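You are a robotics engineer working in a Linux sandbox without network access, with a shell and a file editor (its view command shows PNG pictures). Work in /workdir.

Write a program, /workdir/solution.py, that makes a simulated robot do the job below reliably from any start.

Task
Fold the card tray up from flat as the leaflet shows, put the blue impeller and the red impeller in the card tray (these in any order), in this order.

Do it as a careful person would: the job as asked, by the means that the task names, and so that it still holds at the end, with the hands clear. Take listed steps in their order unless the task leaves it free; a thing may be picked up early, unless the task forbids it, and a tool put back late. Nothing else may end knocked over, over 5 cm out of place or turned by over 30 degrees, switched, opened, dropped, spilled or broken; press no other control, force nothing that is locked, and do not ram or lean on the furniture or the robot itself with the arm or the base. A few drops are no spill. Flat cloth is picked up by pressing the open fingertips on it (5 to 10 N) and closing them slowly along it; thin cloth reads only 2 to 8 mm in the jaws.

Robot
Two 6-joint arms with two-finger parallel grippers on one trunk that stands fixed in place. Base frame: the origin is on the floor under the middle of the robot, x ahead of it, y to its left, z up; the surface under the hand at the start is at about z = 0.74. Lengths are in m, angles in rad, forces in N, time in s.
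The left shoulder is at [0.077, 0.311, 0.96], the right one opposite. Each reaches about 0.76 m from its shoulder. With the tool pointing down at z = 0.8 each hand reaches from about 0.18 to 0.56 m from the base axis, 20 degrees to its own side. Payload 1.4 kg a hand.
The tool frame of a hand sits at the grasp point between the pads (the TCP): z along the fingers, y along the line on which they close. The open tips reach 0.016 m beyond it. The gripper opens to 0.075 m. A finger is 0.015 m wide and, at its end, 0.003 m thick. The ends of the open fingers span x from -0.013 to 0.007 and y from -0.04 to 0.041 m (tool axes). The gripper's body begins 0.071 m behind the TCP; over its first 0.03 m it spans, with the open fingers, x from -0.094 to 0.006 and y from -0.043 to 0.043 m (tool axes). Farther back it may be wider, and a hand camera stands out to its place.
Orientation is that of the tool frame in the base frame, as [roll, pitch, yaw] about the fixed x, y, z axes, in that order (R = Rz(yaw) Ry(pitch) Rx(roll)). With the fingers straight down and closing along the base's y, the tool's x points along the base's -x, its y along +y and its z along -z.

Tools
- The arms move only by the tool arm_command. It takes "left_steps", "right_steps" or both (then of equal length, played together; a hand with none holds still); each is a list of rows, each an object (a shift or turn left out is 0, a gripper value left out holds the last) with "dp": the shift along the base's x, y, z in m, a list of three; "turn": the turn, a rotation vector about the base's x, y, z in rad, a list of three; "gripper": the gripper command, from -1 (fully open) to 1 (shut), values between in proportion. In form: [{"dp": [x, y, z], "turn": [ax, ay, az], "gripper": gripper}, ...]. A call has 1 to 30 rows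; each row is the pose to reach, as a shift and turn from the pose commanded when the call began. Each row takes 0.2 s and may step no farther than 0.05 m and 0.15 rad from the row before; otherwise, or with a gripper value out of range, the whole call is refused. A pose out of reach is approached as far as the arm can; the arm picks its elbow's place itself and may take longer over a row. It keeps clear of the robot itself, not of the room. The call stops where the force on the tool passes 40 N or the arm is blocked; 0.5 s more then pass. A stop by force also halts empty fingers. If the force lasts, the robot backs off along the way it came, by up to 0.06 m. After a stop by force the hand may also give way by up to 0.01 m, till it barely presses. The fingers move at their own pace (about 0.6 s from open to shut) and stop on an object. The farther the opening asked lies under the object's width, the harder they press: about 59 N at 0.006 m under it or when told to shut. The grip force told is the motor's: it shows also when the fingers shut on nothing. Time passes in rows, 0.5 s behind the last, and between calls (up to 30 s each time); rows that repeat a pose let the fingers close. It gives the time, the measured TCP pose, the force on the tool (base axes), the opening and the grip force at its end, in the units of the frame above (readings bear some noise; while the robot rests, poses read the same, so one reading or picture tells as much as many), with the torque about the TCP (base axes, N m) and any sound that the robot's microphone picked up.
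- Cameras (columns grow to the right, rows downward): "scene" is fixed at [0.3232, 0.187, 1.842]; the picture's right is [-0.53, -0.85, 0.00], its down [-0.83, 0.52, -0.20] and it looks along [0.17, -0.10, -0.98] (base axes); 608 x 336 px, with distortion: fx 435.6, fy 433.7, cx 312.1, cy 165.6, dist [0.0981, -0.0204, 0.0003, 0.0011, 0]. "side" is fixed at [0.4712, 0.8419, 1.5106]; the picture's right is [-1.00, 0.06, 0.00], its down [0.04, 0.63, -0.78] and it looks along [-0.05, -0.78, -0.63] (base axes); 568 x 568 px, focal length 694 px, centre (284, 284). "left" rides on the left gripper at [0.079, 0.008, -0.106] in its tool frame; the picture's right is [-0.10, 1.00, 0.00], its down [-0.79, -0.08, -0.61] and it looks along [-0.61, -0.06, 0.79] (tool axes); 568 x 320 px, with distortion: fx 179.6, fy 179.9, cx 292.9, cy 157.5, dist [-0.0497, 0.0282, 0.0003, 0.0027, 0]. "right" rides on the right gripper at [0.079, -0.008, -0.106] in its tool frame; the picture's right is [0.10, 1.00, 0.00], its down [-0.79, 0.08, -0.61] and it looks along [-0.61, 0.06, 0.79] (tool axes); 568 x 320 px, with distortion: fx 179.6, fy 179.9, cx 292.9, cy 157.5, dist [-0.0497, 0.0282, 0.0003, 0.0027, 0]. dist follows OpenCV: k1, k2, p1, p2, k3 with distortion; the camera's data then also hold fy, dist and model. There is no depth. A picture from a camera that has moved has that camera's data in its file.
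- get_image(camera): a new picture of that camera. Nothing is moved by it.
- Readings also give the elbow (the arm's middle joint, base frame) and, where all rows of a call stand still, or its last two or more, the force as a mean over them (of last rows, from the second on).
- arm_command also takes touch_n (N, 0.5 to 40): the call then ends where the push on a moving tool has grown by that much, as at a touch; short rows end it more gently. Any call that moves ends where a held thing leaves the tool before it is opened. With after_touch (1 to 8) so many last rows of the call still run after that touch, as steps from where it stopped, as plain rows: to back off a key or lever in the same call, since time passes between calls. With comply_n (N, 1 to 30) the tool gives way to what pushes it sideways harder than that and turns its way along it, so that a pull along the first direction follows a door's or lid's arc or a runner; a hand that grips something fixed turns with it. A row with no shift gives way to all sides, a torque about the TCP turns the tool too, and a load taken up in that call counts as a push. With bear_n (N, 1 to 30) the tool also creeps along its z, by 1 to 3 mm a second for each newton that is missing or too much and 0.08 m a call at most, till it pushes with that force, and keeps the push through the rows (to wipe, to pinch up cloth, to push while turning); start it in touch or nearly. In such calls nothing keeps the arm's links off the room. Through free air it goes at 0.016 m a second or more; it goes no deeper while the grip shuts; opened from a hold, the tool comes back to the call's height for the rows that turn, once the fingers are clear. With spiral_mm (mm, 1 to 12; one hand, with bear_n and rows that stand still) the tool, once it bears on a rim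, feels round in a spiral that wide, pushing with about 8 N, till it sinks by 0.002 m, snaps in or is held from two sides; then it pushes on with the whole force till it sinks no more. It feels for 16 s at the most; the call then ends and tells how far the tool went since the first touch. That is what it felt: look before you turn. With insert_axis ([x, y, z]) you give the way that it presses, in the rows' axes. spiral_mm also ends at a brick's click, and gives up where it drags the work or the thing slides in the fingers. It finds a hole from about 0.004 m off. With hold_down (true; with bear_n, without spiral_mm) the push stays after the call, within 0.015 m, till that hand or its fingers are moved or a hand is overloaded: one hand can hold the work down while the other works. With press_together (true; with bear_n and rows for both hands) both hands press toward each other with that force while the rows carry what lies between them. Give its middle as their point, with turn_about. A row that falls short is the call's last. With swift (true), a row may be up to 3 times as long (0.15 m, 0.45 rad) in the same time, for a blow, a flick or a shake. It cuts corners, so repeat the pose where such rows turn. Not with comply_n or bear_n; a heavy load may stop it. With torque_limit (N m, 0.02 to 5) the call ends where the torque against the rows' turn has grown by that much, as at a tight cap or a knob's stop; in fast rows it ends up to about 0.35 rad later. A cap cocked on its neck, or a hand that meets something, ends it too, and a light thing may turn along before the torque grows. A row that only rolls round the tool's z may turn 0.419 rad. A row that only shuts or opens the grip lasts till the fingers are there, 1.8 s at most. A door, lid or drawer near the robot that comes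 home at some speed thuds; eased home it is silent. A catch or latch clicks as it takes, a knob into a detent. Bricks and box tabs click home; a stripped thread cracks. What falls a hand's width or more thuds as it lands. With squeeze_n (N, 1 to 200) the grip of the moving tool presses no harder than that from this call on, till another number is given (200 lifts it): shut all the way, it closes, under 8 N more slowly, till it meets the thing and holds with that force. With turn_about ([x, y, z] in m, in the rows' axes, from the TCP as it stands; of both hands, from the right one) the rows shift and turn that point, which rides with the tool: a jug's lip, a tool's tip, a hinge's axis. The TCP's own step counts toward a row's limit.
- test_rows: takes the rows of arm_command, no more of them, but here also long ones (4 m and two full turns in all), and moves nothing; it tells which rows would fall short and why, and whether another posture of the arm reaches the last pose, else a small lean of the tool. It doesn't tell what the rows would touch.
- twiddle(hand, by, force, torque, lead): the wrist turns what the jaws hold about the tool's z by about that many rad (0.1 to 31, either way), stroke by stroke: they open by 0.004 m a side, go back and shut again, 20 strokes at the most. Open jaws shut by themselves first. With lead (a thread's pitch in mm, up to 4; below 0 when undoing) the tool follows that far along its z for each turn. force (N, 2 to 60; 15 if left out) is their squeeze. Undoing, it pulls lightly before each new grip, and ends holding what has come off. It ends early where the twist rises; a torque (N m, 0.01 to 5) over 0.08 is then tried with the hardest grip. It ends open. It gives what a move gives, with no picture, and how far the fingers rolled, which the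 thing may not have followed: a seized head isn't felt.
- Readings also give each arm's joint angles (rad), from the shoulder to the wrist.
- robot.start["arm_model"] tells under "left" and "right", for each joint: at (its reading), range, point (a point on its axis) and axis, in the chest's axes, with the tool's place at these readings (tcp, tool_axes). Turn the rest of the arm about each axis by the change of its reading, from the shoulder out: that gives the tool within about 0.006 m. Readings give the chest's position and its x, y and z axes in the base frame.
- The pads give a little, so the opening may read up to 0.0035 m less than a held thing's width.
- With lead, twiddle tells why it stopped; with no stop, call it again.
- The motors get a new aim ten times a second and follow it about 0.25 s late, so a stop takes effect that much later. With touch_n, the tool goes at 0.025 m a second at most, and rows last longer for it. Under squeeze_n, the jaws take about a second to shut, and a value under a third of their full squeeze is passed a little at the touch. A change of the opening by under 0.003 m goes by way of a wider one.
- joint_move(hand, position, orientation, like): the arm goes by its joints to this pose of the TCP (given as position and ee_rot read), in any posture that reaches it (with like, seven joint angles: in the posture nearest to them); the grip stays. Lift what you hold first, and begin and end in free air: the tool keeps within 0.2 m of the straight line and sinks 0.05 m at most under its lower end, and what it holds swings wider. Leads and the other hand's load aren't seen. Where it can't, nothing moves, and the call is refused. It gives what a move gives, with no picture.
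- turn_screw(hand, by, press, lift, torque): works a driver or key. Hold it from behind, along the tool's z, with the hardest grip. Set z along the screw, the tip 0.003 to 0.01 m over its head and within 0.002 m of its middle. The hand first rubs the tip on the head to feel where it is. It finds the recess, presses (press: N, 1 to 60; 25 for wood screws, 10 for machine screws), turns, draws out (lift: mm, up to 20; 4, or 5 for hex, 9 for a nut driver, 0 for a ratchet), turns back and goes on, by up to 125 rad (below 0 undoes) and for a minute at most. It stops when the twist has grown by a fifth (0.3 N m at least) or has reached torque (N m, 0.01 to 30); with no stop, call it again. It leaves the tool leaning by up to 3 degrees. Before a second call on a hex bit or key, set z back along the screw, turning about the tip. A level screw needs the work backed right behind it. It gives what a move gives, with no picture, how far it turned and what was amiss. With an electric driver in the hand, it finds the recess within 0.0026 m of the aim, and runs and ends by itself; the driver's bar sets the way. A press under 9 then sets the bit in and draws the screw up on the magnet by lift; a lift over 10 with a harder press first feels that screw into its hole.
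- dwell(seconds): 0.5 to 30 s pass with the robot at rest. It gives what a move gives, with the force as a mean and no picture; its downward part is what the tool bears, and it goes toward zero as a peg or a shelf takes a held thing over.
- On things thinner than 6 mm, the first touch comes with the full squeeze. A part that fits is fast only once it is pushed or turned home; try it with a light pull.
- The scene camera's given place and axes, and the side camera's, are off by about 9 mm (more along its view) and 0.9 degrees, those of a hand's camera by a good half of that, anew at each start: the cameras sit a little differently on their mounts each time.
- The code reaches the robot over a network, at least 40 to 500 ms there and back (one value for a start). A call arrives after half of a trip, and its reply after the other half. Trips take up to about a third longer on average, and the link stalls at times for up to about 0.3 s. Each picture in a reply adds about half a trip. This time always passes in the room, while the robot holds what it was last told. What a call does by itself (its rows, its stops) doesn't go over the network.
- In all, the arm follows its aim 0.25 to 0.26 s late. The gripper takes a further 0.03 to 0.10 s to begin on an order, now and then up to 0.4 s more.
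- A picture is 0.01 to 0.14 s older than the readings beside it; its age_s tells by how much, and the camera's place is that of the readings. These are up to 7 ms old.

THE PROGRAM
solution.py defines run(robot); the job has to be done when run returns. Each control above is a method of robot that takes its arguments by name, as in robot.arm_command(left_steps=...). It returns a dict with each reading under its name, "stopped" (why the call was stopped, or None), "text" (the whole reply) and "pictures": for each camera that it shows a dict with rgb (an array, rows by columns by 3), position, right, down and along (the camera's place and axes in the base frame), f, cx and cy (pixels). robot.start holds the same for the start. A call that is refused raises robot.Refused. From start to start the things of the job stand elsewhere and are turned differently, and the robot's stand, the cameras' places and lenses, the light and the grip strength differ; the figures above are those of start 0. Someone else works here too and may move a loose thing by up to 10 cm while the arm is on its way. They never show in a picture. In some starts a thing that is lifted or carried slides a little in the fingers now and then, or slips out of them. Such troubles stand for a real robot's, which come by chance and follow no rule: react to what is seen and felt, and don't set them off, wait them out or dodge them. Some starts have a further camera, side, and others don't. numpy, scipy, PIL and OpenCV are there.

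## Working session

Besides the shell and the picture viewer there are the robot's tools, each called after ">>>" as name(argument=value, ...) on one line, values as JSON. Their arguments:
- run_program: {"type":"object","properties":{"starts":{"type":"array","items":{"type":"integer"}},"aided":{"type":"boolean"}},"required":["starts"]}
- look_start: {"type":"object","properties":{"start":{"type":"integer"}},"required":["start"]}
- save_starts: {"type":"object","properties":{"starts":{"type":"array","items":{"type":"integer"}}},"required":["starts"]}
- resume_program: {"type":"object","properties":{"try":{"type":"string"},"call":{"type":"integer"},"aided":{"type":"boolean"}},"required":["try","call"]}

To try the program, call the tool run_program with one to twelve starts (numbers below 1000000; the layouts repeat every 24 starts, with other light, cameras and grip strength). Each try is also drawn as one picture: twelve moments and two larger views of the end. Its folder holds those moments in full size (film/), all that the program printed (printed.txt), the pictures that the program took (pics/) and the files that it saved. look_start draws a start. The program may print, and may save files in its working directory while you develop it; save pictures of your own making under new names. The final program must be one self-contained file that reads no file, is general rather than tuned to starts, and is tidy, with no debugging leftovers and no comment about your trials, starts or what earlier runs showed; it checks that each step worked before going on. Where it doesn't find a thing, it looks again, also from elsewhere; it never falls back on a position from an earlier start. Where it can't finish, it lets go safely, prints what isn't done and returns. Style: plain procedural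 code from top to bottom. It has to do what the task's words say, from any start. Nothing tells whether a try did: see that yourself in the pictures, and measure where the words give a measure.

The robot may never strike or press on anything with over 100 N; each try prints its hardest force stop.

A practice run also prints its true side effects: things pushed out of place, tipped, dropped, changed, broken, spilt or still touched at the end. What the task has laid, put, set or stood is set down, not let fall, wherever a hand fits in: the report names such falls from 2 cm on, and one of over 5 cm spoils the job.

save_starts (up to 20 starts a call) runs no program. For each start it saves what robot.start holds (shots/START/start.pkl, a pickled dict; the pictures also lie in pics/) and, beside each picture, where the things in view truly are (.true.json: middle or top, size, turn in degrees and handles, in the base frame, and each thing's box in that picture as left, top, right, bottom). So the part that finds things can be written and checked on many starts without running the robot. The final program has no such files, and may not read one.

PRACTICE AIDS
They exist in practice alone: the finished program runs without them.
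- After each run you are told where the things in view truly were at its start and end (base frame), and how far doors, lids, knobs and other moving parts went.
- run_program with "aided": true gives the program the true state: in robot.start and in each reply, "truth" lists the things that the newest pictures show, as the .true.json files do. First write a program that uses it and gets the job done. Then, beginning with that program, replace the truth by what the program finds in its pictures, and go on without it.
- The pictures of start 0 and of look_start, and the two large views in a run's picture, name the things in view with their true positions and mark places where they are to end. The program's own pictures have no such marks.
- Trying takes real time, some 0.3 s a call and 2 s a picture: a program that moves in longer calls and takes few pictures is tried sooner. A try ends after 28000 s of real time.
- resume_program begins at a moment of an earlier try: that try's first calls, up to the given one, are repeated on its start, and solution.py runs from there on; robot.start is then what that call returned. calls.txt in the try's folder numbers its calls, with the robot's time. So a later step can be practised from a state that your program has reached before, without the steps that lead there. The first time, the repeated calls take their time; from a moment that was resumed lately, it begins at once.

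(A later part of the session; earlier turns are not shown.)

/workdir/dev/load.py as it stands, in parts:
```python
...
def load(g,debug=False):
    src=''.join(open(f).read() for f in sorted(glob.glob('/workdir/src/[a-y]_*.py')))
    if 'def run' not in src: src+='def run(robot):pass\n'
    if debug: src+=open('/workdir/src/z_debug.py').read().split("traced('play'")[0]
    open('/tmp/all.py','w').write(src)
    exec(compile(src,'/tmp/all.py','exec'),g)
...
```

>>> run_program(starts=[2400,3601,4802,6003,7204,8405,9606,10807,12008,13209,14410,15611])

```text
start 2400: the program ran to its end; ended at 563 s after 353 calls; force stops 1, the hardest at 40 N; side effects: none; picture: runs/067_start2400/film.png
truly, at the start (base frame, m): card tray middle [0.408, 0.009, 0.741], turned -102.0 degrees; blue impeller middle [0.457, -0.286, 0.763], turned -54.0 degrees; card tray inside top [0.411, 0.009, 0.743], turned -102.0 degrees; red impeller middle [0.606, 0.317, 0.763], turned 163.0 degrees; card tray right inner wall middle [0.369, -0.178, 0.741], turned to 0.0 degrees (shut 90.0, open 0.0); card tray right wall top middle [0.376, -0.147, 0.741], turned to 0.0 degrees (shut 90.0, open 0.0); card tray left inner wall middle [0.446, 0.197, 0.741], turned to 0.0 degrees (shut 90.0, open 0.0); card tray left front ear middle [0.345, 0.147, 0.741], turned to 0.0 degrees (shut 90.0, open 0.0); leaflet middle [0.642, -0.315, 0.873], turned -135.0 degrees; card tray left wall top middle [0.439, 0.166, 0.741], turned to 0.0 degrees (shut 90.0, open 0.0); card tray right outer wall middle [0.382, -0.116, 0.741], turned to 0.0 degrees (shut 90.0, open 0.0); card tray right front ear middle [0.296, -0.093, 0.741], turned to 0.0 degrees (shut 90.0, open 0.0)
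truly, at the end (base frame, m): card tray middle [0.359, -0.013, 0.741], turned -87.0 degrees; blue impeller middle [0.359, -0.05, 0.766], turned -54.0 degrees; card tray inside top [0.363, -0.013, 0.743], turned -87.0 degrees; red impeller middle [0.349, 0.027, 0.766], turned 163.0 degrees; card tray right wall top middle [0.364, -0.108, 0.8], turned to 80.6 degrees (shut 90.0, open 0.0); card tray right outer wall middle [0.365, -0.111, 0.771], turned to 89.6 degrees (shut 90.0, open 0.0)
truly, parts that move: card tray right inner wall turns from 90 (shut) to 0 (open) degrees: 0 at the start, 0 to 121 on the way, 98.6 at the end; card tray right wall top turns from 90 (shut) to 0 (open) degrees: 0 at the start, 0 to 99.2 on the way, 80.6 at the end; card tray left inner wall turns from 90 (shut) to 0 (open) degrees: 0 at the start, -0.1 to 121 on the way, 98 at the end; card tray left front ear turns from 90 (shut) to 0 (open) degrees: 0 at the start, 0 to 156.5 on the way, 89.5 at the end; card tray left wall top turns from 90 (shut) to 0 (open) degrees: 0 at the start, -0.2 to 99.1 on the way, 81.2 at the end; card tray right outer wall turns from 90 (shut) to 0 (open) degrees: 0 at the start, -0.8 to 90.5 on the way, 89.6 at the end; card tray right front ear turns from 90 (shut) to 0 (open) degrees: 0 at the start, 0 to 157.9 on the way, 89.5 at the end; card tray front wall turns from 90 (shut) to 0 (open) degrees: 0 at the start, 0 to 129.3 on the way, 88 at the end

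start 3601: the program ran to its end; ended at 658 s after 375 calls; force stops 0; side effects: none; picture: runs/067_start3601/film.png
truly, at the start (base frame, m): card tray middle [0.511, 0.163, 0.741], turned -76.0 degrees; blue impeller middle [0.79, -0.288, 0.763], turned -27.0 degrees; card tray inside top [0.515, 0.164, 0.743], turned -76.0 degrees; red impeller middle [0.337, 0.317, 0.763], turned 174.0 degrees; card tray left front ear middle [0.395, 0.261, 0.741], turned to 0.0 degrees (shut 90.0, open 0.0); card tray front wall middle [0.423, 0.142, 0.741], turned to 0.0 degrees (shut 90.0, open 0.0); card tray left outer wall middle [0.481, 0.287, 0.741], turned to 0.0 degrees (shut 90.0, open 0.0); card tray left wall top middle [0.473, 0.319, 0.741], turned to 0.0 degrees (shut 90.0, open 0.0); card tray left inner wall middle [0.465, 0.35, 0.741], turned to 0.0 degrees (shut 90.0, open 0.0); card tray right front ear middle [0.453, 0.023, 0.741], turned to 0.0 degrees (shut 90.0, open 0.0); card tray left back ear middle [0.569, 0.303, 0.741], turned to 0.0 degrees (shut 90.0, open 0.0); card tray back wall middle [0.599, 0.185, 0.741], turned to 0.0 degrees (shut 90.0, open 0.0); card tray right outer wall middle [0.541, 0.039, 0.741], turned to 0.0 degrees (shut 90.0, open 0.0); card tray right wall top middle [0.549, 0.008, 0.741], turned to 0.0 degrees (shut 90.0, open 0.0); new disc middle [0.51, 0.44, 0.748], turned -82.0 degrees; card tray right inner wall middle [0.556, -0.023, 0.741], turned to 0.0 degrees (shut 90.0, open 0.0)
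truly, at the end (base frame, m): card tray middle [0.37, 0.082, 0.741], turned -98.0 degrees; blue impeller middle [0.364, 0.042, 0.766], turned -27.0 degrees; card tray inside top [0.374, 0.082, 0.743], turned -98.0 degrees; red impeller middle [0.375, 0.122, 0.766], turned 173.0 degrees; new disc middle [0.51, 0.44, 0.748], turned -82.0 degrees; card tray left wall top middle [0.383, 0.177, 0.8], turned to 80.3 degrees (shut 90.0, open 0.0); card tray left outer wall middle [0.383, 0.18, 0.771], turned to 89.6 degrees (shut 90.0, open 0.0); card tray left inner wall middle [0.382, 0.173, 0.772], turned to 98.8 degrees (shut 90.0, open 0.0); scrap tray middle [0.515, 0.61, 0.752], turned -90.0 degrees; card tray left back ear middle [0.418, 0.172, 0.771], turned to 89.5 degrees (shut 90.0, open 0.0); card tray front wall middle [0.309, 0.09, 0.771], turned to 89.0 degrees (shut 90.0, open 0.0)
truly, parts that move: card tray left front ear turns from 90 (shut) to 0 (open) degrees: 0 at the start, 0 to 159.7 on the way, 89.5 at the end; card tray front wall turns from 90 (shut) to 0 (open) degrees: 0 at the start, 0 to 129.6 on the way, 89 at the end; card tray left outer wall turns from 90 (shut) to 0 (open) degrees: 0 at the start, 0 to 90.5 on the way, 89.6 at the end; card tray left wall top turns from 90 (shut) to 0 (open) degrees: 0 at the start, 0 to 99.4 on the way, 80.3 at the end; card tray left inner wall turns from 90 (shut) to 0 (open) degrees: 0 at the start, 0 to 121.3 on the way, 98.8 at the end; card tray right front ear turns from 90 (shut) to 0 (open) degrees: 0 at the start, 0 to 155.9 on the way, 89.5 at the end; card tray left back ear turns from 90 (shut) to 0 (open) degrees: 0 at the start, -28.6 to 161 on the way, 89.5 at the end; card tray back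 wall turns from 90 (shut) to 0 (open) degrees: 0 at the start, 0 to 148.9 on the way, 85.8 at the end

start 4802: the program ran to its end; ended at 592 s after 352 calls; force stops 0; side effects: none; picture: runs/067_start4802/film.png
truly, at the start (base frame, m): card tray middle [0.47, 0.018, 0.741], turned -141.0 degrees; blue impeller middle [0.4, -0.407, 0.763], turned 95.0 degrees; card tray inside top [0.473, 0.015, 0.743], turned -141.0 degrees; red impeller middle [0.617, 0.165, 0.766], turned -120.0 degrees; card tray right inner wall middle [0.32, -0.101, 0.741], turned to 0.0 degrees (shut 90.0, open 0.0); card tray right back ear middle [0.43, -0.128, 0.742], turned to -0.0 degrees (shut 90.0, open 0.0); card tray right wall top middle [0.345, -0.082, 0.741], turned to 0.0 degrees (shut 90.0, open 0.0); card tray right outer wall middle [0.37, -0.061, 0.741], turned to 0.0 degrees (shut 90.0, open 0.0); card tray right front ear middle [0.319, 0.012, 0.741], turned to 0.0 degrees (shut 90.0, open 0.0); card tray back wall middle [0.527, -0.053, 0.742], turned to -0.0 degrees (shut 90.0, open 0.0); card tray front wall middle [0.414, 0.089, 0.741], turned to 0.0 degrees (shut 90.0, open 0.0); leaflet middle [0.698, -0.139, 0.873], turned -125.0 degrees; card tray left front ear middle [0.51, 0.164, 0.741], turned to 0.0 degrees (shut 90.0, open 0.0); card tray left back ear middle [0.621, 0.025, 0.742], turned to 0.0 degrees (shut 90.0, open 0.0); card tray left outer wall middle [0.57, 0.098, 0.741], turned to -0.0 degrees (shut 90.0, open 0.0)
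truly, at the end (base frame, m): card tray middle [0.369, 0.006, 0.741], turned -95.0 degrees; blue impeller middle [0.361, -0.034, 0.766], turned 95.0 degrees; card tray inside top [0.373, 0.005, 0.743], turned -95.0 degrees; red impeller middle [0.371, 0.039, 0.766], turned -121.0 degrees; card tray left wall top middle [0.378, 0.1, 0.8], turned to 81.3 degrees (shut 90.0, open 0.0)
truly, parts that move: card tray right inner wall turns from 90 (shut) to 0 (open) degrees: 0 at the start, 0 to 121.3 on the way, 98.2 at the end; card tray right back ear turns from 90 (shut) to 0 (open) degrees: -0 at the start, -25.6 to 155.5 on the way, 89.5 at the end; card tray right wall top turns from 90 (shut) to 0 (open) degrees: 0 at the start, 0 to 99.3 on the way, 81 at the end; card tray right outer wall turns from 90 (shut) to 0 (open) degrees: 0 at the start, 0 to 90.5 on the way, 89.6 at the end; card tray right front ear turns from 90 (shut) to 0 (open) degrees: 0 at the start, 0 to 157.7 on the way, 89.5 at the end; card tray back wall turns from 90 (shut) to 0 (open) degrees: -0 at the start, -0 to 147.5 on the way, 85.8 at the end; card tray front wall turns from 90 (shut) to 0 (open) degrees: 0 at the start, 0 to 129.2 on the way, 88.3 at the end; card tray left front ear turns from 90 (shut) to 0 (open) degrees: 0 at the start, 0 to 155 on the way, 89.5 at the end

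start 6003: the program ran to its end; ended at 595 s after 370 calls; force stops 0; side effects: none; picture: runs/067_start6003/film.png
truly, at the start (base frame, m): card tray middle [0.434, -0.007, 0.741], turned 45.0 degrees; blue impeller middle [0.337, -0.393, 0.763], turned -112.0 degrees; card tray inside top [0.431, -0.004, 0.743], turned 45.0 degrees; red impeller middle [0.66, 0.321, 0.763], turned 128.0 degrees; leaflet middle [0.646, -0.318, 0.873], turned -135.0 degrees; card tray right back ear middle [0.456, 0.143, 0.741], turned to 0.0 degrees (shut 90.0, open 0.0); card tray left front ear middle [0.411, -0.157, 0.741], turned to 0.0 degrees (shut 90.0, open 0.0); card tray left inner wall middle [0.299, -0.143, 0.741], turned to 0.0 degrees (shut 90.0, open 0.0)
truly, at the end (base frame, m): card tray middle [0.379, -0.005, 0.741], turned 82.0 degrees; blue impeller middle [0.373, -0.044, 0.766], turned -112.0 degrees; card tray inside top [0.375, -0.005, 0.743], turned 82.0 degrees; red impeller middle [0.382, 0.031, 0.766], turned 128.0 degrees; card tray left wall top middle [0.366, -0.1, 0.8], turned to 80.5 degrees (shut 90.0, open 0.0); card tray right wall top middle [0.391, 0.089, 0.8], turned to 80.2 degrees (shut 90.0, open 0.0)
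truly, parts that move: card tray right back ear turns from 90 (shut) to 0 (open) degrees: 0 at the start, 0 to 152.5 on the way, 89.5 at the end; card tray left front ear turns from 90 (shut) to 0 (open) degrees: 0 at the start, -28.3 to 156.2 on the way, 89.5 at the end; card tray left inner wall turns from 90 (shut) to 0 (open) degrees: 0 at the start, 0 to 120.7 on the way, 98.7 at the end; card tray left wall top turns from 90 (shut) to 0 (open) degrees: 0 at the start, 0 to 98.1 on the way, 80.5 at the end; card tray back wall turns from 90 (shut) to 0 (open) degrees: 0 at the start, 0 to 128.2 on the way, 89 at the end; card tray left back ear turns from 90 (shut) to 0 (open) degrees: 0 at the start, 0 to 155.6 on the way, 89.5 at the end; card tray right outer wall turns from 90 (shut) to 0 (open) degrees: 0 at the start, 0 to 90.5 on the way, 89.6 at the end; card tray left outer wall turns from 90 (shut) to 0 (open) degrees: 0 at the start, 0 to 90.4 on the way, 89.6 at the end

start 7204: the program ran to its end; ended at 631 s after 401 calls; force stops 1, the hardest at 40 N; side effects: none; picture: runs/067_start7204/film.png
truly, at the start (base frame, m): card tray middle [0.446, 0.0, 0.741], turned -103.0 degrees; blue impeller middle [0.395, -0.302, 0.763], turned -53.0 degrees; card tray inside top [0.45, -0.001, 0.743], turned -103.0 degrees; red impeller middle [0.335, 0.263, 0.763], turned 154.0 degrees; scrap tray middle [0.465, 0.56, 0.752], turned -90.0 degrees; new disc middle [0.46, 0.39, 0.748], turned -82.0 degrees; card tray right front ear middle [0.331, -0.099, 0.741], turned to 0.0 degrees (shut 90.0, open 0.0); card tray front wall middle [0.357, 0.02, 0.741], turned to 0.0 degrees (shut 90.0, open 0.0); card tray right outer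 wall middle [0.417, -0.124, 0.741], turned to 0.0 degrees (shut 90.0, open 0.0); card tray right wall top middle [0.409, -0.156, 0.741], turned to 0.0 degrees (shut 90.0, open 0.0); card tray right inner wall middle [0.402, -0.187, 0.741], turned to 0.0 degrees (shut 90.0, open 0.0); card tray right back ear middle [0.505, -0.14, 0.741], turned to 0.0 degrees (shut 90.0, open 0.0); card tray left front ear middle [0.387, 0.139, 0.741], turned to 0.0 degrees (shut 90.0, open 0.0); card tray back wall middle [0.534, -0.021, 0.741], turned to 0.0 degrees (shut 90.0, open 0.0); card tray left outer wall middle [0.475, 0.124, 0.741], turned to 0.0 degrees (shut 90.0, open 0.0); card tray left inner wall middle [0.489, 0.186, 0.741], turned to 0.0 degrees (shut 90.0, open 0.0)
truly, at the end (base frame, m): card tray middle [0.373, -0.055, 0.741], turned -87.0 degrees; blue impeller middle [0.371, -0.095, 0.766], turned -52.0 degrees; card tray inside top [0.377, -0.055, 0.743], turned -87.0 degrees; red impeller middle [0.37, -0.017, 0.766], turned 154.0 degrees; new disc middle [0.46, 0.39, 0.748], turned -82.0 degrees; scrap tray middle [0.465, 0.56, 0.752], turned -90.0 degrees; card tray right wall top middle [0.377, -0.15, 0.8], turned to 81.3 degrees (shut 90.0, open 0.0); card tray right front ear middle [0.342, -0.151, 0.77], turned to 89.5 degrees (shut 90.0, open 0.0); card tray right outer wall middle [0.377, -0.153, 0.771], turned to 89.5 degrees (shut 90.0, open 0.0); card tray right inner wall middle [0.377, -0.146, 0.772], turned to 98.0 degrees (shut 90.0, open 0.0); card tray right back ear middle [0.413, -0.148, 0.771], turned to 89.5 degrees (shut 90.0, open 0.0)
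truly, parts that move: card tray right front ear turns from 90 (shut) to 0 (open) degrees: 0 at the start, 0 to 157.6 on the way, 89.5 at the end; card tray front wall turns from 90 (shut) to 0 (open) degrees: 0 at the start, 0 to 128.6 on the way, 87.8 at the end; card tray right outer wall turns from 90 (shut) to 0 (open) degrees: 0 at the start, -1.9 to 90.4 on the way, 89.5 at the end; card tray right wall top turns from 90 (shut) to 0 (open) degrees: 0 at the start, 0 to 98.4 on the way, 81.3 at the end; card tray right inner wall turns from 90 (shut) to 0 (open) degrees: 0 at the start, 0 to 120.1 on the way, 98 at the end; card tray right back ear turns from 90 (shut) to 0 (open) degrees: 0 at the start, -31 to 157.1 on the way, 89.5 at the end; card tray left front ear turns from 90 (shut) to 0 (open) degrees: 0 at the start, 0 to 156.2 on the way, 89.5 at the end; card tray back wall turns from 90 (shut) to 0 (open) degrees: 0 at the start, -0.1 to 149.5 on the way, 85.7 at the end
roll_end: stopped in row 8 (right hand): the force on the tool passed its limit at 40 N (the readings are from after the stop); the commanded pose is now the measured one

start 8405: the program ran to its end; ended at 586 s after 350 calls; force stops 0; side effects: none; picture: runs/067_start8405/film.png
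truly, at the start (base frame, m): card tray middle [0.419, -0.032, 0.741], turned 30.0 degrees; blue impeller middle [0.515, -0.348, 0.763], turned -65.0 degrees; card tray inside top [0.417, -0.029, 0.743], turned 30.0 degrees; red impeller middle [0.659, 0.3, 0.763], turned -107.0 degrees; card tray left wall top middle [0.28, -0.111, 0.741], turned to 0.0 degrees (shut 90.0, open 0.0); card tray left outer wall middle [0.309, -0.095, 0.741], turned to 0.0 degrees (shut 90.0, open 0.0); card tray left inner wall middle [0.253, -0.127, 0.741], turned to 0.0 degrees (shut 90.0, open 0.0); card tray left front ear middle [0.357, -0.17, 0.741], turned to 0.0 degrees (shut 90.0, open 0.0); card tray left back ear middle [0.269, -0.015, 0.741], turned to 0.0 degrees (shut 90.0, open 0.0); card tray front wall middle [0.464, -0.111, 0.741], turned to 0.0 degrees (shut 90.0, open 0.0); card tray back wall middle [0.375, 0.047, 0.741], turned to 0.0 degrees (shut 90.0, open 0.0); card tray right front ear middle [0.57, -0.049, 0.741], turned to 0.0 degrees (shut 90.0, open 0.0); card tray right outer wall middle [0.53, 0.031, 0.741], turned to 0.0 degrees (shut 90.0, open 0.0); card tray right back ear middle [0.482, 0.106, 0.741], turned to 0.0 degrees (shut 90.0, open 0.0); card tray right wall top middle [0.558, 0.047, 0.741], turned to 0.0 degrees (shut 90.0, open 0.0); card tray right inner wall middle [0.586, 0.063, 0.741], turned to 0.0 degrees (shut 90.0, open 0.0)
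truly, at the end (base frame, m): card tray middle [0.371, -0.032, 0.741], turned 90.0 degrees; blue impeller middle [0.369, -0.07, 0.766], turned -66.0 degrees; card tray inside top [0.367, -0.032, 0.743], turned 90.0 degrees; red impeller middle [0.365, 0.006, 0.766], turned -107.0 degrees; card tray left wall top middle [0.372, -0.127, 0.8], turned to 82.6 degrees (shut 90.0, open 0.0); card tray left back ear middle [0.337, -0.127, 0.77], turned to 89.5 degrees (shut 90.0, open 0.0); card tray left outer wall middle [0.372, -0.13, 0.771], turned to 89.6 degrees (shut 90.0, open 0.0); card tray left inner wall middle [0.372, -0.123, 0.772], turned to 97.3 degrees (shut 90.0, open 0.0)
truly, parts that move: card tray left wall top turns from 90 (shut) to 0 (open) degrees: 0 at the start, -0.1 to 98.8 on the way, 82.6 at the end; card tray left outer wall turns from 90 (shut) to 0 (open) degrees: 0 at the start, 0 to 90.4 on the way, 89.6 at the end; card tray left inner wall turns from 90 (shut) to 0 (open) degrees: 0 at the start, -0.1 to 120.3 on the way, 97.3 at the end; card tray left front ear turns from 90 (shut) to 0 (open) degrees: 0 at the start, -24.1 to 158 on the way, 89.5 at the end; card tray left back ear turns from 90 (shut) to 0 (open) degrees: 0 at the start, 0 to 156.5 on the way, 89.5 at the end; card tray front wall turns from 90 (shut) to 0 (open) degrees: 0 at the start, 0 to 147 on the way, 85.8 at the end; card tray back wall turns from 90 (shut) to 0 (open) degrees: 0 at the start, 0 to 129.1 on the way, 88.7 at the end; card tray right front ear turns from 90 (shut) to 0 (open) degrees: 0 at the start, -24.1 to 156.1 on the way, 89.5 at the end

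start 9606: the program ran to its end; ended at 667 s after 369 calls; force stops 0; side effects: none; picture: runs/067_start9606/film.png
truly, at the start (base frame, m): card tray middle [0.503, 0.127, 0.741], turned -57.0 degrees; blue impeller middle [0.586, -0.26, 0.763], turned -51.0 degrees; card tray inside top [0.506, 0.129, 0.743], turned -57.0 degrees; red impeller middle [0.377, 0.34, 0.763], turned -62.0 degrees; card tray left front ear middle [0.362, 0.182, 0.741], turned to 0.0 degrees (shut 90.0, open 0.0); card tray left inner wall middle [0.4, 0.288, 0.741], turned to 0.0 degrees (shut 90.0, open 0.0); card tray left wall top middle [0.417, 0.261, 0.741], turned to 0.0 degrees (shut 90.0, open 0.0); card tray left outer wall middle [0.434, 0.234, 0.741], turned to 0.0 degrees (shut 90.0, open 0.0); card tray front wall middle [0.426, 0.078, 0.741], turned to 0.0 degrees (shut 90.0, open 0.0); card tray left back ear middle [0.512, 0.278, 0.741], turned to 0.0 degrees (shut 90.0, open 0.0); card tray back wall middle [0.579, 0.175, 0.741], turned to 0.0 degrees (shut 90.0, open 0.0); card tray right front ear middle [0.493, -0.024, 0.741], turned to 0.0 degrees (shut 90.0, open 0.0); card tray right outer wall middle [0.571, 0.019, 0.741], turned to 0.0 degrees (shut 90.0, open 0.0); new disc middle [0.51, 0.54, 0.748], turned -82.0 degrees; card tray right back ear middle [0.644, 0.072, 0.741], turned to 0.0 degrees (shut 90.0, open 0.0); card tray right wall top middle [0.589, -0.008, 0.741], turned to 0.0 degrees (shut 90.0, open 0.0)
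truly, at the end (base frame, m): card tray middle [0.367, -0.022, 0.741], turned -91.0 degrees; blue impeller middle [0.364, -0.061, 0.766], turned -51.0 degrees; card tray inside top [0.371, -0.022, 0.743], turned -91.0 degrees; red impeller middle [0.365, 0.017, 0.766], turned -62.0 degrees; new disc middle [0.51, 0.54, 0.748], turned -82.0 degrees; card tray right wall top middle [0.365, -0.118, 0.8], turned to 80.7 degrees (shut 90.0, open 0.0); card tray right front ear middle [0.33, -0.117, 0.77], turned to 89.5 degrees (shut 90.0, open 0.0); card tray right outer wall middle [0.365, -0.121, 0.771], turned to 89.6 degrees (shut 90.0, open 0.0); card tray right inner wall middle [0.365, -0.114, 0.772], turned to 98.5 degrees (shut 90.0, open 0.0)
truly, parts that move: card tray left front ear turns from 90 (shut) to 0 (open) degrees: 0 at the start, 0 to 156.9 on the way, 89.5 at the end; card tray left inner wall turns from 90 (shut) to 0 (open) degrees: 0 at the start, 0 to 120.2 on the way, 98.6 at the end; card tray left wall top turns from 90 (shut) to 0 (open) degrees: 0 at the start, -0.1 to 99.4 on the way, 80.6 at the end; card tray left outer wall turns from 90 (shut) to 0 (open) degrees: 0 at the start, 0 to 90.4 on the way, 89.6 at the end; card tray front wall turns from 90 (shut) to 0 (open) degrees: 0 at the start, 0 to 128.8 on the way, 88.1 at the end; card tray left back ear turns from 90 (shut) to 0 (open) degrees: 0 at the start, -31.3 to 157.2 on the way, 89.5 at the end; card tray back wall turns from 90 (shut) to 0 (open) degrees: 0 at the start, 0 to 149.5 on the way, 85.9 at the end; card tray right front ear turns from 90 (shut) to 0 (open) degrees: 0 at the start, 0 to 156.4 on the way, 89.5 at the end

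start 10807: the program ran to its end; ended at 705 s after 349 calls; force stops 0; side effects: none; picture: runs/067_start10807/film.png
truly, at the start (base frame, m): card tray middle [0.368, -0.153, 0.741], turned -134.0 degrees; blue impeller middle [0.439, -0.363, 0.763], turned 26.0 degrees; card tray inside top [0.371, -0.156, 0.743], turned -134.0 degrees; red impeller middle [0.73, 0.289, 0.763], turned -91.0 degrees; card tray right back ear middle [0.346, -0.303, 0.741], turned to 0.0 degrees (shut 90.0, open 0.0); card tray right outer wall middle [0.279, -0.244, 0.741], turned to 0.0 degrees (shut 90.0, open 0.0); card tray right wall top middle [0.256, -0.267, 0.741], turned to 0.0 degrees (shut 90.0, open 0.0); card tray back wall middle [0.433, -0.217, 0.741], turned to 0.0 degrees (shut 90.0, open 0.0); card tray right inner wall middle [0.234, -0.29, 0.741], turned to 0.0 degrees (shut 90.0, open 0.0); card tray right front ear middle [0.219, -0.178, 0.741], turned to 0.0 degrees (shut 90.0, open 0.0); card tray front wall middle [0.304, -0.09, 0.741], turned to 0.0 degrees (shut 90.0, open 0.0); card tray left back ear middle [0.518, -0.129, 0.741], turned to 0.0 degrees (shut 90.0, open 0.0); card tray left outer wall middle [0.458, -0.062, 0.741], turned to 0.0 degrees (shut 90.0, open 0.0); card tray left wall top middle [0.481, -0.039, 0.741], turned to 0.0 degrees (shut 90.0, open 0.0); card tray left front ear middle [0.39, -0.004, 0.741], turned to 0.0 degrees (shut 90.0, open 0.0); card tray left inner wall middle [0.503, -0.017, 0.741], turned to 0.0 degrees (shut 90.0, open 0.0)
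truly, at the end (base frame, m): card tray middle [0.376, -0.029, 0.741], turned -94.0 degrees; blue impeller middle [0.369, -0.07, 0.766], turned 26.0 degrees; card tray inside top [0.38, -0.029, 0.743], turned -94.0 degrees; red impeller middle [0.378, 0.01, 0.766], turned -90.0 degrees; card tray right wall top middle [0.37, -0.124, 0.8], turned to 81.1 degrees (shut 90.0, open 0.0); card tray right front ear middle [0.335, -0.122, 0.77], turned to 89.5 degrees (shut 90.0, open 0.0); card tray right outer wall middle [0.369, -0.127, 0.771], turned to 89.6 degrees (shut 90.0, open 0.0); card tray right inner wall middle [0.37, -0.12, 0.772], turned to 98.1 degrees (shut 90.0, open 0.0)
truly, parts that move: card tray right back ear turns from 90 (shut) to 0 (open) degrees: 0 at the start, -29.6 to 155.6 on the way, 89.5 at the end; card tray right outer wall turns from 90 (shut) to 0 (open) degrees: 0 at the start, -0.2 to 90.5 on the way, 89.6 at the end; card tray right wall top turns from 90 (shut) to 0 (open) degrees: 0 at the start, 0 to 99.3 on the way, 81.1 at the end; card tray back wall turns from 90 (shut) to 0 (open) degrees: 0 at the start, 0 to 149.1 on the way, 86 at the end; card tray right inner wall turns from 90 (shut) to 0 (open) degrees: 0 at the start, 0 to 121.4 on the way, 98.1 at the end; card tray right front ear turns from 90 (shut) to 0 (open) degrees: 0 at the start, 0 to 158.4 on the way, 89.5 at the end; card tray front wall turns from 90 (shut) to 0 (open) degrees: 0 at the start, 0 to 128.4 on the way, 88.4 at the end; card tray left back ear turns from 90 (shut) to 0 (open) degrees: 0 at the start, -29.6 to 155.8 on the way, 89.5 at the end

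start 12008: the program ran to its end; ended at 679 s after 337 calls; force stops 0; side effects: none; picture: runs/067_start12008/film.png
truly, at the start (base frame, m): card tray middle [0.421, -0.155, 0.741], turned 23.0 degrees; blue impeller middle [0.351, -0.408, 0.763], turned -153.0 degrees; card tray inside top [0.419, -0.151, 0.743], turned 23.0 degrees; red impeller middle [0.594, 0.25, 0.763], turned -162.0 degrees; card tray left front ear middle [0.344, -0.285, 0.741], turned to 0.0 degrees (shut 90.0, open 0.0); card tray left wall top middle [0.274, -0.218, 0.741], turned to 0.0 degrees (shut 90.0, open 0.0); card tray left outer wall middle [0.304, -0.205, 0.741], turned to 0.0 degrees (shut 90.0, open 0.0); card tray left inner wall middle [0.245, -0.23, 0.741], turned to 0.0 degrees (shut 90.0, open 0.0); card tray front wall middle [0.457, -0.238, 0.741], turned to 0.0 degrees (shut 90.0, open 0.0); card tray left back ear middle [0.273, -0.121, 0.741], turned to 0.0 degrees (shut 90.0, open 0.0); card tray back wall middle [0.385, -0.071, 0.741], turned to 0.0 degrees (shut 90.0, open 0.0); card tray right front ear middle [0.569, -0.189, 0.741], turned to 0.0 degrees (shut 90.0, open 0.0); card tray right outer wall middle [0.538, -0.104, 0.741], turned to 0.0 degrees (shut 90.0, open 0.0); card tray right back ear middle [0.498, -0.025, 0.741], turned to 0.0 degrees (shut 90.0, open 0.0); card tray right wall top middle [0.568, -0.092, 0.741], turned to 0.0 degrees (shut 90.0, open 0.0); leaflet middle [0.704, -0.247, 0.873], turned -136.0 degrees
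truly, at the end (base frame, m): card tray middle [0.364, -0.001, 0.741], turned 90.0 degrees; blue impeller middle [0.359, -0.039, 0.766], turned -153.0 degrees; card tray inside top [0.36, -0.001, 0.743], turned 90.0 degrees; red impeller middle [0.365, 0.038, 0.766], turned -162.0 degrees; card tray right wall top middle [0.363, 0.095, 0.8], turned to 80.3 degrees (shut 90.0, open 0.0); card tray left wall top middle [0.364, -0.096, 0.8], turned to 80.5 degrees (shut 90.0, open 0.0)
truly, parts that move: card tray left front ear turns from 90 (shut) to 0 (open) degrees: 0 at the start, -28.9 to 157.1 on the way, 89.5 at the end; card tray left wall top turns from 90 (shut) to 0 (open) degrees: 0 at the start, 0 to 99.4 on the way, 80.5 at the end; card tray left outer wall turns from 90 (shut) to 0 (open) degrees: 0 at the start, 0 to 90.5 on the way, 89.6 at the end; card tray left inner wall turns from 90 (shut) to 0 (open) degrees: 0 at the start, 0 to 121.3 on the way, 99.8 at the end; card tray front wall turns from 90 (shut) to 0 (open) degrees: 0 at the start, 0 to 148.9 on the way, 85.9 at the end; card tray left back ear turns from 90 (shut) to 0 (open) degrees: 0 at the start, 0 to 158.9 on the way, 89.5 at the end; card tray back wall turns from 90 (shut) to 0 (open) degrees: 0 at the start, 0 to 128.8 on the way, 88.4 at the end; card tray right front ear turns from 90 (shut) to 0 (open) degrees: 0 at the start, -28.9 to 156.7 on the way, 89.5 at the end

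start 13209: the program ran to its end; ended at 673 s after 390 calls; force stops 0; side effects: none; picture: runs/067_start13209/film.png
truly, at the start (base frame, m): card tray middle [0.488, -0.079, 0.741], turned 38.0 degrees; blue impeller middle [0.358, -0.311, 0.763], turned -79.0 degrees; card tray inside top [0.486, -0.076, 0.743], turned 38.0 degrees; red impeller middle [0.478, 0.1, 0.763], turned 60.0 degrees; card tray left inner wall middle [0.337, -0.197, 0.741], turned to 0.0 degrees (shut 90.0, open 0.0); card tray left wall top middle [0.362, -0.178, 0.741], turned to 0.0 degrees (shut 90.0, open 0.0); card tray left outer wall middle [0.387, -0.158, 0.741], turned to 0.0 degrees (shut 90.0, open 0.0); card tray left front ear middle [0.446, -0.225, 0.741], turned to 0.0 degrees (shut 90.0, open 0.0); card tray left back ear middle [0.337, -0.084, 0.741], turned to 0.0 degrees (shut 90.0, open 0.0); card tray front wall middle [0.544, -0.151, 0.741], turned to 0.0 degrees (shut 90.0, open 0.0); card tray back wall middle [0.432, -0.008, 0.741], turned to 0.0 degrees (shut 90.0, open 0.0); leaflet middle [0.685, -0.269, 0.873], turned -145.0 degrees; card tray right outer wall middle [0.589, -0.001, 0.741], turned to 0.0 degrees (shut 90.0, open 0.0); card tray right front ear middle [0.639, -0.074, 0.741], turned to 0.0 degrees (shut 90.0, open 0.0); card tray right back ear middle [0.53, 0.066, 0.741], turned to 0.0 degrees (shut 90.0, open 0.0); card tray right wall top middle [0.614, 0.019, 0.741], turned to 0.0 degrees (shut 90.0, open 0.0)
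truly, at the end (base frame, m): card tray middle [0.425, -0.003, 0.741], turned 82.0 degrees; blue impeller middle [0.415, -0.042, 0.766], turned -81.0 degrees; card tray inside top [0.421, -0.002, 0.743], turned 82.0 degrees; red impeller middle [0.429, 0.033, 0.766], turned 60.0 degrees
truly, parts that move: card tray left inner wall turns from 90 (shut) to 0 (open) degrees: 0 at the start, 0 to 121.2 on the way, 98.8 at the end; card tray left wall top turns from 90 (shut) to 0 (open) degrees: 0 at the start, 0 to 99.2 on the way, 80.4 at the end; card tray left outer wall turns from 90 (shut) to 0 (open) degrees: 0 at the start, -0.2 to 90.5 on the way, 89.6 at the end; card tray left front ear turns from 90 (shut) to 0 (open) degrees: 0 at the start, -27.8 to 157.4 on the way, 89.5 at the end; card tray left back ear turns from 90 (shut) to 0 (open) degrees: 0 at the start, 0 to 157.5 on the way, 89.5 at the end; card tray front wall turns from 90 (shut) to 0 (open) degrees: 0 at the start, 0 to 148.5 on the way, 85.8 at the end; card tray back wall turns from 90 (shut) to 0 (open) degrees: 0 at the start, 0 to 128.9 on the way, 88.4 at the end; card tray right outer wall turns from 90 (shut) to 0 (open) degrees: 0 at the start, 0 to 90.5 on the way, 89.6 at the end

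start 14410: the program ran to its end; ended at 588 s after 311 calls; force stops 0; side effects: none; picture: runs/067_start14410/film.png
truly, at the start (base frame, m): card tray middle [0.389, 0.047, 0.741], turned 87.0 degrees; blue impeller middle [0.616, -0.308, 0.763], turned 81.0 degrees; card tray inside top [0.385, 0.047, 0.743], turned 87.0 degrees; red impeller middle [0.279, 0.24, 0.763], turned -37.0 degrees; card tray right back ear middle [0.306, 0.174, 0.741], turned to 0.0 degrees (shut 90.0, open 0.0); card tray right outer wall middle [0.395, 0.175, 0.741], turned to 0.0 degrees (shut 90.0, open 0.0); card tray right wall top middle [0.397, 0.207, 0.741], turned to 0.0 degrees (shut 90.0, open 0.0); card tray right inner wall middle [0.398, 0.239, 0.741], turned to 0.0 degrees (shut 90.0, open 0.0); card tray back wall middle [0.298, 0.052, 0.741], turned to 0.0 degrees (shut 90.0, open 0.0); card tray right front ear middle [0.484, 0.165, 0.741], turned to 0.0 degrees (shut 90.0, open 0.0); card tray front wall middle [0.479, 0.043, 0.741], turned to 0.0 degrees (shut 90.0, open 0.0); card tray left back ear middle [0.294, -0.071, 0.741], turned to 0.0 degrees (shut 90.0, open 0.0); new disc middle [0.41, 0.44, 0.748], turned -82.0 degrees; card tray left outer wall middle [0.383, -0.08, 0.741], turned to 0.0 degrees (shut 90.0, open 0.0); leaflet middle [0.667, 0.074, 0.873], turned -89.0 degrees; card tray left front ear middle [0.472, -0.079, 0.741], turned to 0.0 degrees (shut 90.0, open 0.0)
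truly, at the end (base frame, m): card tray middle [0.359, -0.038, 0.741], turned 100.0 degrees; blue impeller middle [0.365, -0.073, 0.766], turned 81.0 degrees; card tray inside top [0.355, -0.038, 0.743], turned 100.0 degrees; red impeller middle [0.35, 0.003, 0.766], turned -39.0 degrees; new disc middle [0.41, 0.44, 0.748], turned -82.0 degrees; scrap tray middle [0.415, 0.61, 0.752], turned -90.0 degrees; card tray left back ear middle [0.34, -0.137, 0.77], turned to 89.5 degrees (shut 90.0, open 0.0); card tray left wall top middle [0.375, -0.131, 0.8], turned to 80.1 degrees (shut 90.0, open 0.0); card tray left outer wall middle [0.376, -0.135, 0.771], turned to 89.6 degrees (shut 90.0, open 0.0); card tray left inner wall middle [0.375, -0.128, 0.772], turned to 100.1 degrees (shut 90.0, open 0.0); card tray left front ear middle [0.411, -0.125, 0.771], turned to 89.5 degrees (shut 90.0, open 0.0)
truly, parts that move: card tray right back ear turns from 90 (shut) to 0 (open) degrees: 0 at the start, 0 to 156.3 on the way, 89.5 at the end; card tray right outer wall turns from 90 (shut) to 0 (open) degrees: 0 at the start, 0 to 90.5 on the way, 89.6 at the end; card tray right wall top turns from 90 (shut) to 0 (open) degrees: 0 at the start, 0 to 99.1 on the way, 80.8 at the end; card tray right inner wall turns from 90 (shut) to 0 (open) degrees: 0 at the start, 0 to 121.5 on the way, 98.4 at the end; card tray back wall turns from 90 (shut) to 0 (open) degrees: 0 at the start, 0 to 130.4 on the way, 87.8 at the end; card tray right front ear turns from 90 (shut) to 0 (open) degrees: 0 at the start, -27.8 to 156.2 on the way, 89.5 at the end; card tray front wall turns from 90 (shut) to 0 (open) degrees: 0 at the start, 0 to 148.6 on the way, 85.9 at the end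; card tray left back ear turns from 90 (shut) to 0 (open) degrees: 0 at the start, 0 to 157.5 on the way, 89.5 at the end

start 15611: the program ran to its end; ended at 653 s after 396 calls; force stops 0; side effects: none; picture: runs/067_start15611/film.png
truly, at the start (base frame, m): card tray middle [0.446, 0.008, 0.741], turned 23.0 degrees; blue impeller middle [0.381, -0.26, 0.763], turned -91.0 degrees; card tray inside top [0.444, 0.011, 0.743], turned 23.0 degrees; red impeller middle [0.599, 0.264, 0.763], turned 142.0 degrees; card tray left front ear middle [0.368, -0.122, 0.741], turned to 0.0 degrees (shut 90.0, open 0.0); card tray left inner wall middle [0.269, -0.067, 0.741], turned to 0.0 degrees (shut 90.0, open 0.0); card tray left wall top middle [0.298, -0.054, 0.741], turned to 0.0 degrees (shut 90.0, open 0.0); card tray left outer wall middle [0.328, -0.042, 0.741], turned to 0.0 degrees (shut 90.0, open 0.0); card tray left back ear middle [0.298, 0.042, 0.741], turned to 0.0 degrees (shut 90.0, open 0.0); card tray front wall middle [0.481, -0.076, 0.741], turned to 0.0 degrees (shut 90.0, open 0.0); card tray back wall middle [0.411, 0.091, 0.741], turned to 0.0 degrees (shut 90.0, open 0.0); card tray right front ear middle [0.593, -0.027, 0.741], turned to 0.0 degrees (shut 90.0, open 0.0); card tray right outer wall middle [0.563, 0.057, 0.741], turned to 0.0 degrees (shut 90.0, open 0.0); card tray right back ear middle [0.524, 0.137, 0.741], turned to 0.0 degrees (shut 90.0, open 0.0); card tray right wall top middle [0.593, 0.07, 0.741], turned to 0.0 degrees (shut 90.0, open 0.0); card tray right inner wall middle [0.622, 0.082, 0.741], turned to 0.0 degrees (shut 90.0, open 0.0)
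truly, at the end (base frame, m): card tray middle [0.4, 0.036, 0.741], turned 100.0 degrees; blue impeller middle [0.406, -0.002, 0.766], turned -92.0 degrees; card tray inside top [0.396, 0.035, 0.743], turned 100.0 degrees; red impeller middle [0.392, 0.074, 0.766], turned 142.0 degrees; card tray right wall top middle [0.383, 0.13, 0.8], turned to 80.3 degrees (shut 90.0, open 0.0); card tray right back ear middle [0.349, 0.123, 0.77], turned to 89.5 degrees (shut 90.0, open 0.0); card tray right outer wall middle [0.382, 0.133, 0.771], turned to 89.6 degrees (shut 90.0, open 0.0); card tray right inner wall middle [0.383, 0.126, 0.772], turned to 98.9 degrees (shut 90.0, open 0.0)
truly, parts that move: card tray left front ear turns from 90 (shut) to 0 (open) degrees: 0 at the start, -23.6 to 156.7 on the way, 89.5 at the end; card tray left inner wall turns from 90 (shut) to 0 (open) degrees: 0 at the start, 0 to 121.1 on the way, 98.8 at the end; card tray left wall top turns from 90 (shut) to 0 (open) degrees: 0 at the start, 0 to 98.9 on the way, 80.4 at the end; card tray left outer wall turns from 90 (shut) to 0 (open) degrees: 0 at the start, -2 to 90.5 on the way, 89.6 at the end; card tray left back ear turns from 90 (shut) to 0 (open) degrees: 0 at the start, 0 to 157.5 on the way, 89.5 at the end; card tray front wall turns from 90 (shut) to 0 (open) degrees: 0 at the start, 0 to 146.8 on the way, 85.7 at the end; card tray back wall turns from 90 (shut) to 0 (open) degrees: 0 at the start, 0 to 129.1 on the way, 88.8 at the end; card tray right front ear turns from 90 (shut) to 0 (open) degrees: 0 at the start, -23.6 to 156 on the way, 89.5 at the end
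```

```bash
cd /workdir; ls runs/067_start7204 runs/067_start7204/film; ls runs/067_start7204/pics | tail -6; for s in 2400 7204; do grep -n -i "stopped\|force" runs/067_start$s/calls.txt | cut -c1-220 | head; done; head -5 runs/067_start7204/calls.txt | cut -c1-250
cat > dev/ends.py <<'EOF'
import sys,glob,numpy as np,cv2
from PIL import Image,ImageDraw
tiles=[]
for d in sorted(glob.glob(f'/workdir/runs/{sys.argv[1]}_*'),key=lambda s:int(s.split('start')[-1])):
    f=sorted(glob.glob(d+'/pics/*scene.png'))[-1]
    im=np.array(Image.open(f).convert('RGB'));l=np.log(im+6.)
    m=((l[...,2]-l[...,0]>0.3)&(l[...,2]-l[...,1]>0.12)).astype(np.uint8)
    n,lab,st,c=cv2.connectedComponentsWithStats(m);k=1+np.argmin([abs(a-330)+np.linalg.norm(cc-[304,168]) for a,cc in zip(st[1:,4],c[1:])])
    x,y=c[k].astype(int)
    t=Image.fromarray(im).crop((x-70,y-70,x+70,y+70)).resize((320,320),Image.LANCZOS);ImageDraw.Draw(t).text((4,4),d.split('_')[-1],fill=(255,255,0));tiles.append(t)
W=Image.new('RGB',(1280,320*((len(tiles)+3)//4)))
for i,t in enumerate(tiles):W.paste(t,(i%4*320,i//4*320))
W.save('/workdir/v/ends.png')
EOF
python3 dev/ends.py 067
```

```text
runs/067_start7204:
calls.txt
film
film.png
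pics
printed.txt
solution.py

runs/067_start7204/film:
00_0s.png
01_46s.png
02_109s.png
03_158s.png
04_236s.png
05_322s.png
06_392s.png
07_448s.png
08_528s.png
09_585s.png
10_631s.png
11_631s.png
428_side.json
428_side.png
429_scene.json
429_scene.png
430_side.json
430_side.png
1 0.8 s joint_move
2 2.2 s arm_command
3 2.9 s joint_move
4 5.7 s arm_command
5 5.8 s get_image
```

View /workdir/v/ends.png

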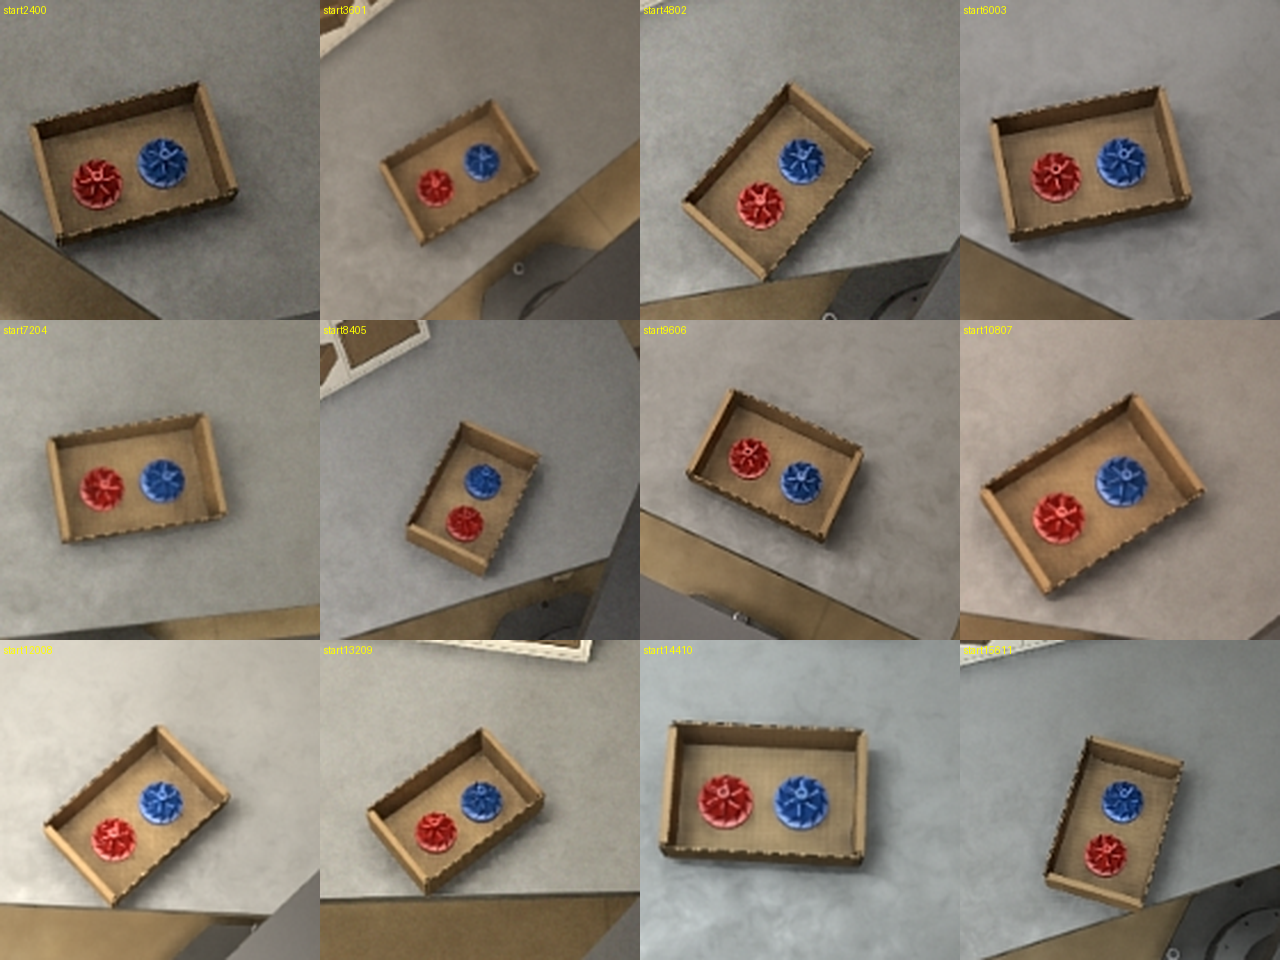

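```bash
cd /workdir; cat runs/067_start7204/printed.txt; grep -n joint_move runs/067_start7204/calls.txt | cut -d: -f2 | tr '\n' ';'; echo; sed -n 250,350p runs/067_start7204/calls.txt | sed 's/arm_command/A/; s/get_image/I/; s/ s / /' | tr '\n' ';'; echo; grep -n joint_move runs/067_start2400/calls.txt | cut -d: -f2 | tr '\n' ';'; ls runs/067_start7204/pics | grep png | tail -60 | tr '\n' ' '
```

```text
roll_end: stopped in row 8 (right hand): the force on the tool passed its limit at 40 N (the readings are from after the stop); the commanded pose is now the measured one
1 0.8 s joint_move;3 2.9 s joint_move;65 118.7 s joint_move;91 153.6 s joint_move;117 192.9 s joint_move;127 205.8 s joint_move;169 270.1 s joint_move;279 434.5 s joint_move;281 437.9 s joint_move;
250 387.7 A;251 391.5 A;252 391.6 I;253 391.6 I;254 391.7 I;255 393.4 A;256 397.0 A;257 400.5 A;258 403.1 A;259 405.1 A;260 405.1 I;261 405.2 I;262 405.3 I;263 406.8 A;264 410.0 A;265 410.0 I;266 410.1 I;267 410.2 I;268 412.3 A;269 414.3 A;270 416.2 A;271 418.2 A;272 423.7 A;273 423.8 I;274 423.9 I;275 424.0 I;276 425.2 A;277 431.8 A;278 433.8 A;279 434.5 joint_move;280 437.1 A;281 437.9 joint_move;282 440.6 A;283 444.4 A;284 448.0 A;285 448.0 I;286 448.1 I;287 452.6 A;288 452.7 I;289 453.8 A;290 454.8 A;291 454.8 I;292 456.6 A;293 459.5 A;294 461.2 A;295 462.6 A;296 464.8 A;297 466.9 A;298 471.1 A;299 471.1 I;300 471.2 I;301 471.3 I;302 473.8 A;303 476.4 A;304 478.5 A;305 479.3 A;306 480.3 A;307 483.8 A;308 483.9 I;309 483.9 I;310 484.0 I;311 487.4 A;312 491.0 A;313 492.1 A;314 493.9 A;315 494.6 A;316 494.7 I;317 494.8 I;318 494.9 I;319 497.4 A;320 503.9 A;321 504.7 A;322 508.8 A;323 514.1 A;324 515.3 A;325 517.1 A;326 519.3 A;327 520.4 A;328 524.8 A;329 528.0 A;330 528.0 I;331 528.1 I;332 528.2 I;333 529.9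 A;334 532.6 A;335 534.8 A;336 535.8 A;337 536.8 A;338 539.1 A;339 539.2 I;340 539.3 I;341 539.4 I;342 543.0 A;343 544.6 A;344 546.3 A;345 548.3 A;346 553.9 A;347 553.9 I;348 554.0 I;349 554.2 I;350 556.3 A;
1 0.8 s joint_move;3 2.8 s joint_move;114 189.1 s joint_move;165 266.6 s joint_move;262_left.png 263_scene.png 264_side.png 269_right.png 270_scene.png 271_side.png 278_left.png 279_scene.png 280_side.png 286_left.png 287_scene.png 288_side.png 291_left.png 292_scene.png 293_side.png 299_left.png 300_scene.png 301_side.png 312_scene.png 313_side.png 315_right.png 318_right.png 326_right.png 327_scene.png 328_side.png 335_left.png 336_scene.png 337_side.png 343_left.png 344_scene.png 345_side.png 358_left.png 359_scene.png 360_side.png 367_right.png 368_scene.png 369_side.png 375_right.png 376_scene.png 377_side.png 389_scene.png 390_side.png 392_right.png 395_right.png 400_right.png 401_scene.png 402_side.png 407_scene.png 408_side.png 409_scene.png 410_side.png 412_left.png 415_left.png 420_left.png 421_scene.png 422_side.png 427_scene.png 428_side.png 429_scene.png 430_side.png 
```

```bash
cd /workdir/dev; cat > t_force.py <<'EOF'
import pickle,glob,sys,numpy as np
for d in sorted(glob.glob('/workdir/runs/06[56]_*')):
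    L=pickle.load(open(d+'/log.pkl','rb'))
    marks=[(m[0],m[1]) for m in L['marks']]
    best={}
    for x in L['log']:
        if x['name']=='get_image':continue
        r=x['reply'];st=[m[1] for m in marks if m[0]<x['call']];st=st[-1] if st else 'cal'
        st=st if isinstance(st,str) else st[0]
        h=x['S']['holder']
        for hand in('left','right'):
            k=st+('H' if h and h[0]==hand else '')
            f=np.linalg.norm(r[hand+'_ft_force'])
            if f>best.get(k,(0,))[0]:best[k]=(f,x['call'])
    print(d[-8:],' '.join('%s %.0f'%(k,v[0]) for k,v in best.items() if k not in('blue','red','blueH')))
    del L
EOF
python3 t_force.py
```

```text
start100 calibrated 7 wall 22 ear 5 earH 18 end 8 endH 18
start101 calibrated 6 wall 20 ear 5 earH 16 end 11 endH 17
start102 calibrated 8 wall 22 ear 5 earH 15 end 5 endH 16
start103 calibrated 7 wall 25 ear 5 earH 17 end 5 endH 18
start104 calibrated 6 wall 22 ear 5 earH 16 end 5 endH 17
start105 calibrated 6 wall 24 ear 5 earH 16 end 11 endH 18
start106 calibrated 7 wall 21 ear 4 earH 19 end 7 endH 17
start107 calibrated 7 wall 21 ear 5 earH 16 end 5 endH 17
_start96 calibrated 6 wall 21 ear 5 earH 17 end 5 endH 18
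_start97 calibrated 6 wall 20 ear 6 earH 19 end 18 endH 19
_start98 calibrated 7 wall 24 ear 5 earH 17 end 14 endH 19
_start99 calibrated 6 wall 22 ear 6 earH 16 end 5 endH 16
start108 calibrated 6 wall 23 ear 5 earH 15 end 11 endH 16
start109 calibrated 6 wall 20 ear 5 earH 16 end 14 endH 18
start110 calibrated 8 wall 23 ear 5 earH 18 end 9 endH 20
start111 calibrated 7 wall 23 ear 5 earH 17 end 12 endH 17
start112 calibrated 7 wall 22 ear 5 earH 16 end 12 endH 17
start113 calibrated 6 wall 25 ear 5 earH 19 end 15 endH 18
start114 calibrated 7 wall 24 ear 5 earH 16 end 18 endH 20
start115 calibrated 7 wall 21 ear 4 earH 17 end 5 endH 18
start116 calibrated 6 wall 21 ear 5 earH 16 end 14 endH 17
start117 calibrated 8 wall 23 ear 5 earH 16 end 16 endH 18
start118 calibrated 7 wall 22 ear 4 earH 18 end 6 endH 20
start119 calibrated 8 wall 21 ear 5 earH 16 end 6 endH 17
```

```bash
cd /workdir; python3 - <<'EOF'
from PIL import Image
d='runs/067_start7204/pics/'
fs=['299_left.png','300_scene.png','312_scene.png','327_scene.png']
W=Image.new('RGB',(1216,672))
for i,f in enumerate(fs):W.paste(Image.open(d+f).convert('RGB'),(i%2*608,i//2*336))
W.save('v/a.png')
EOF
```

```text
(no output)
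```

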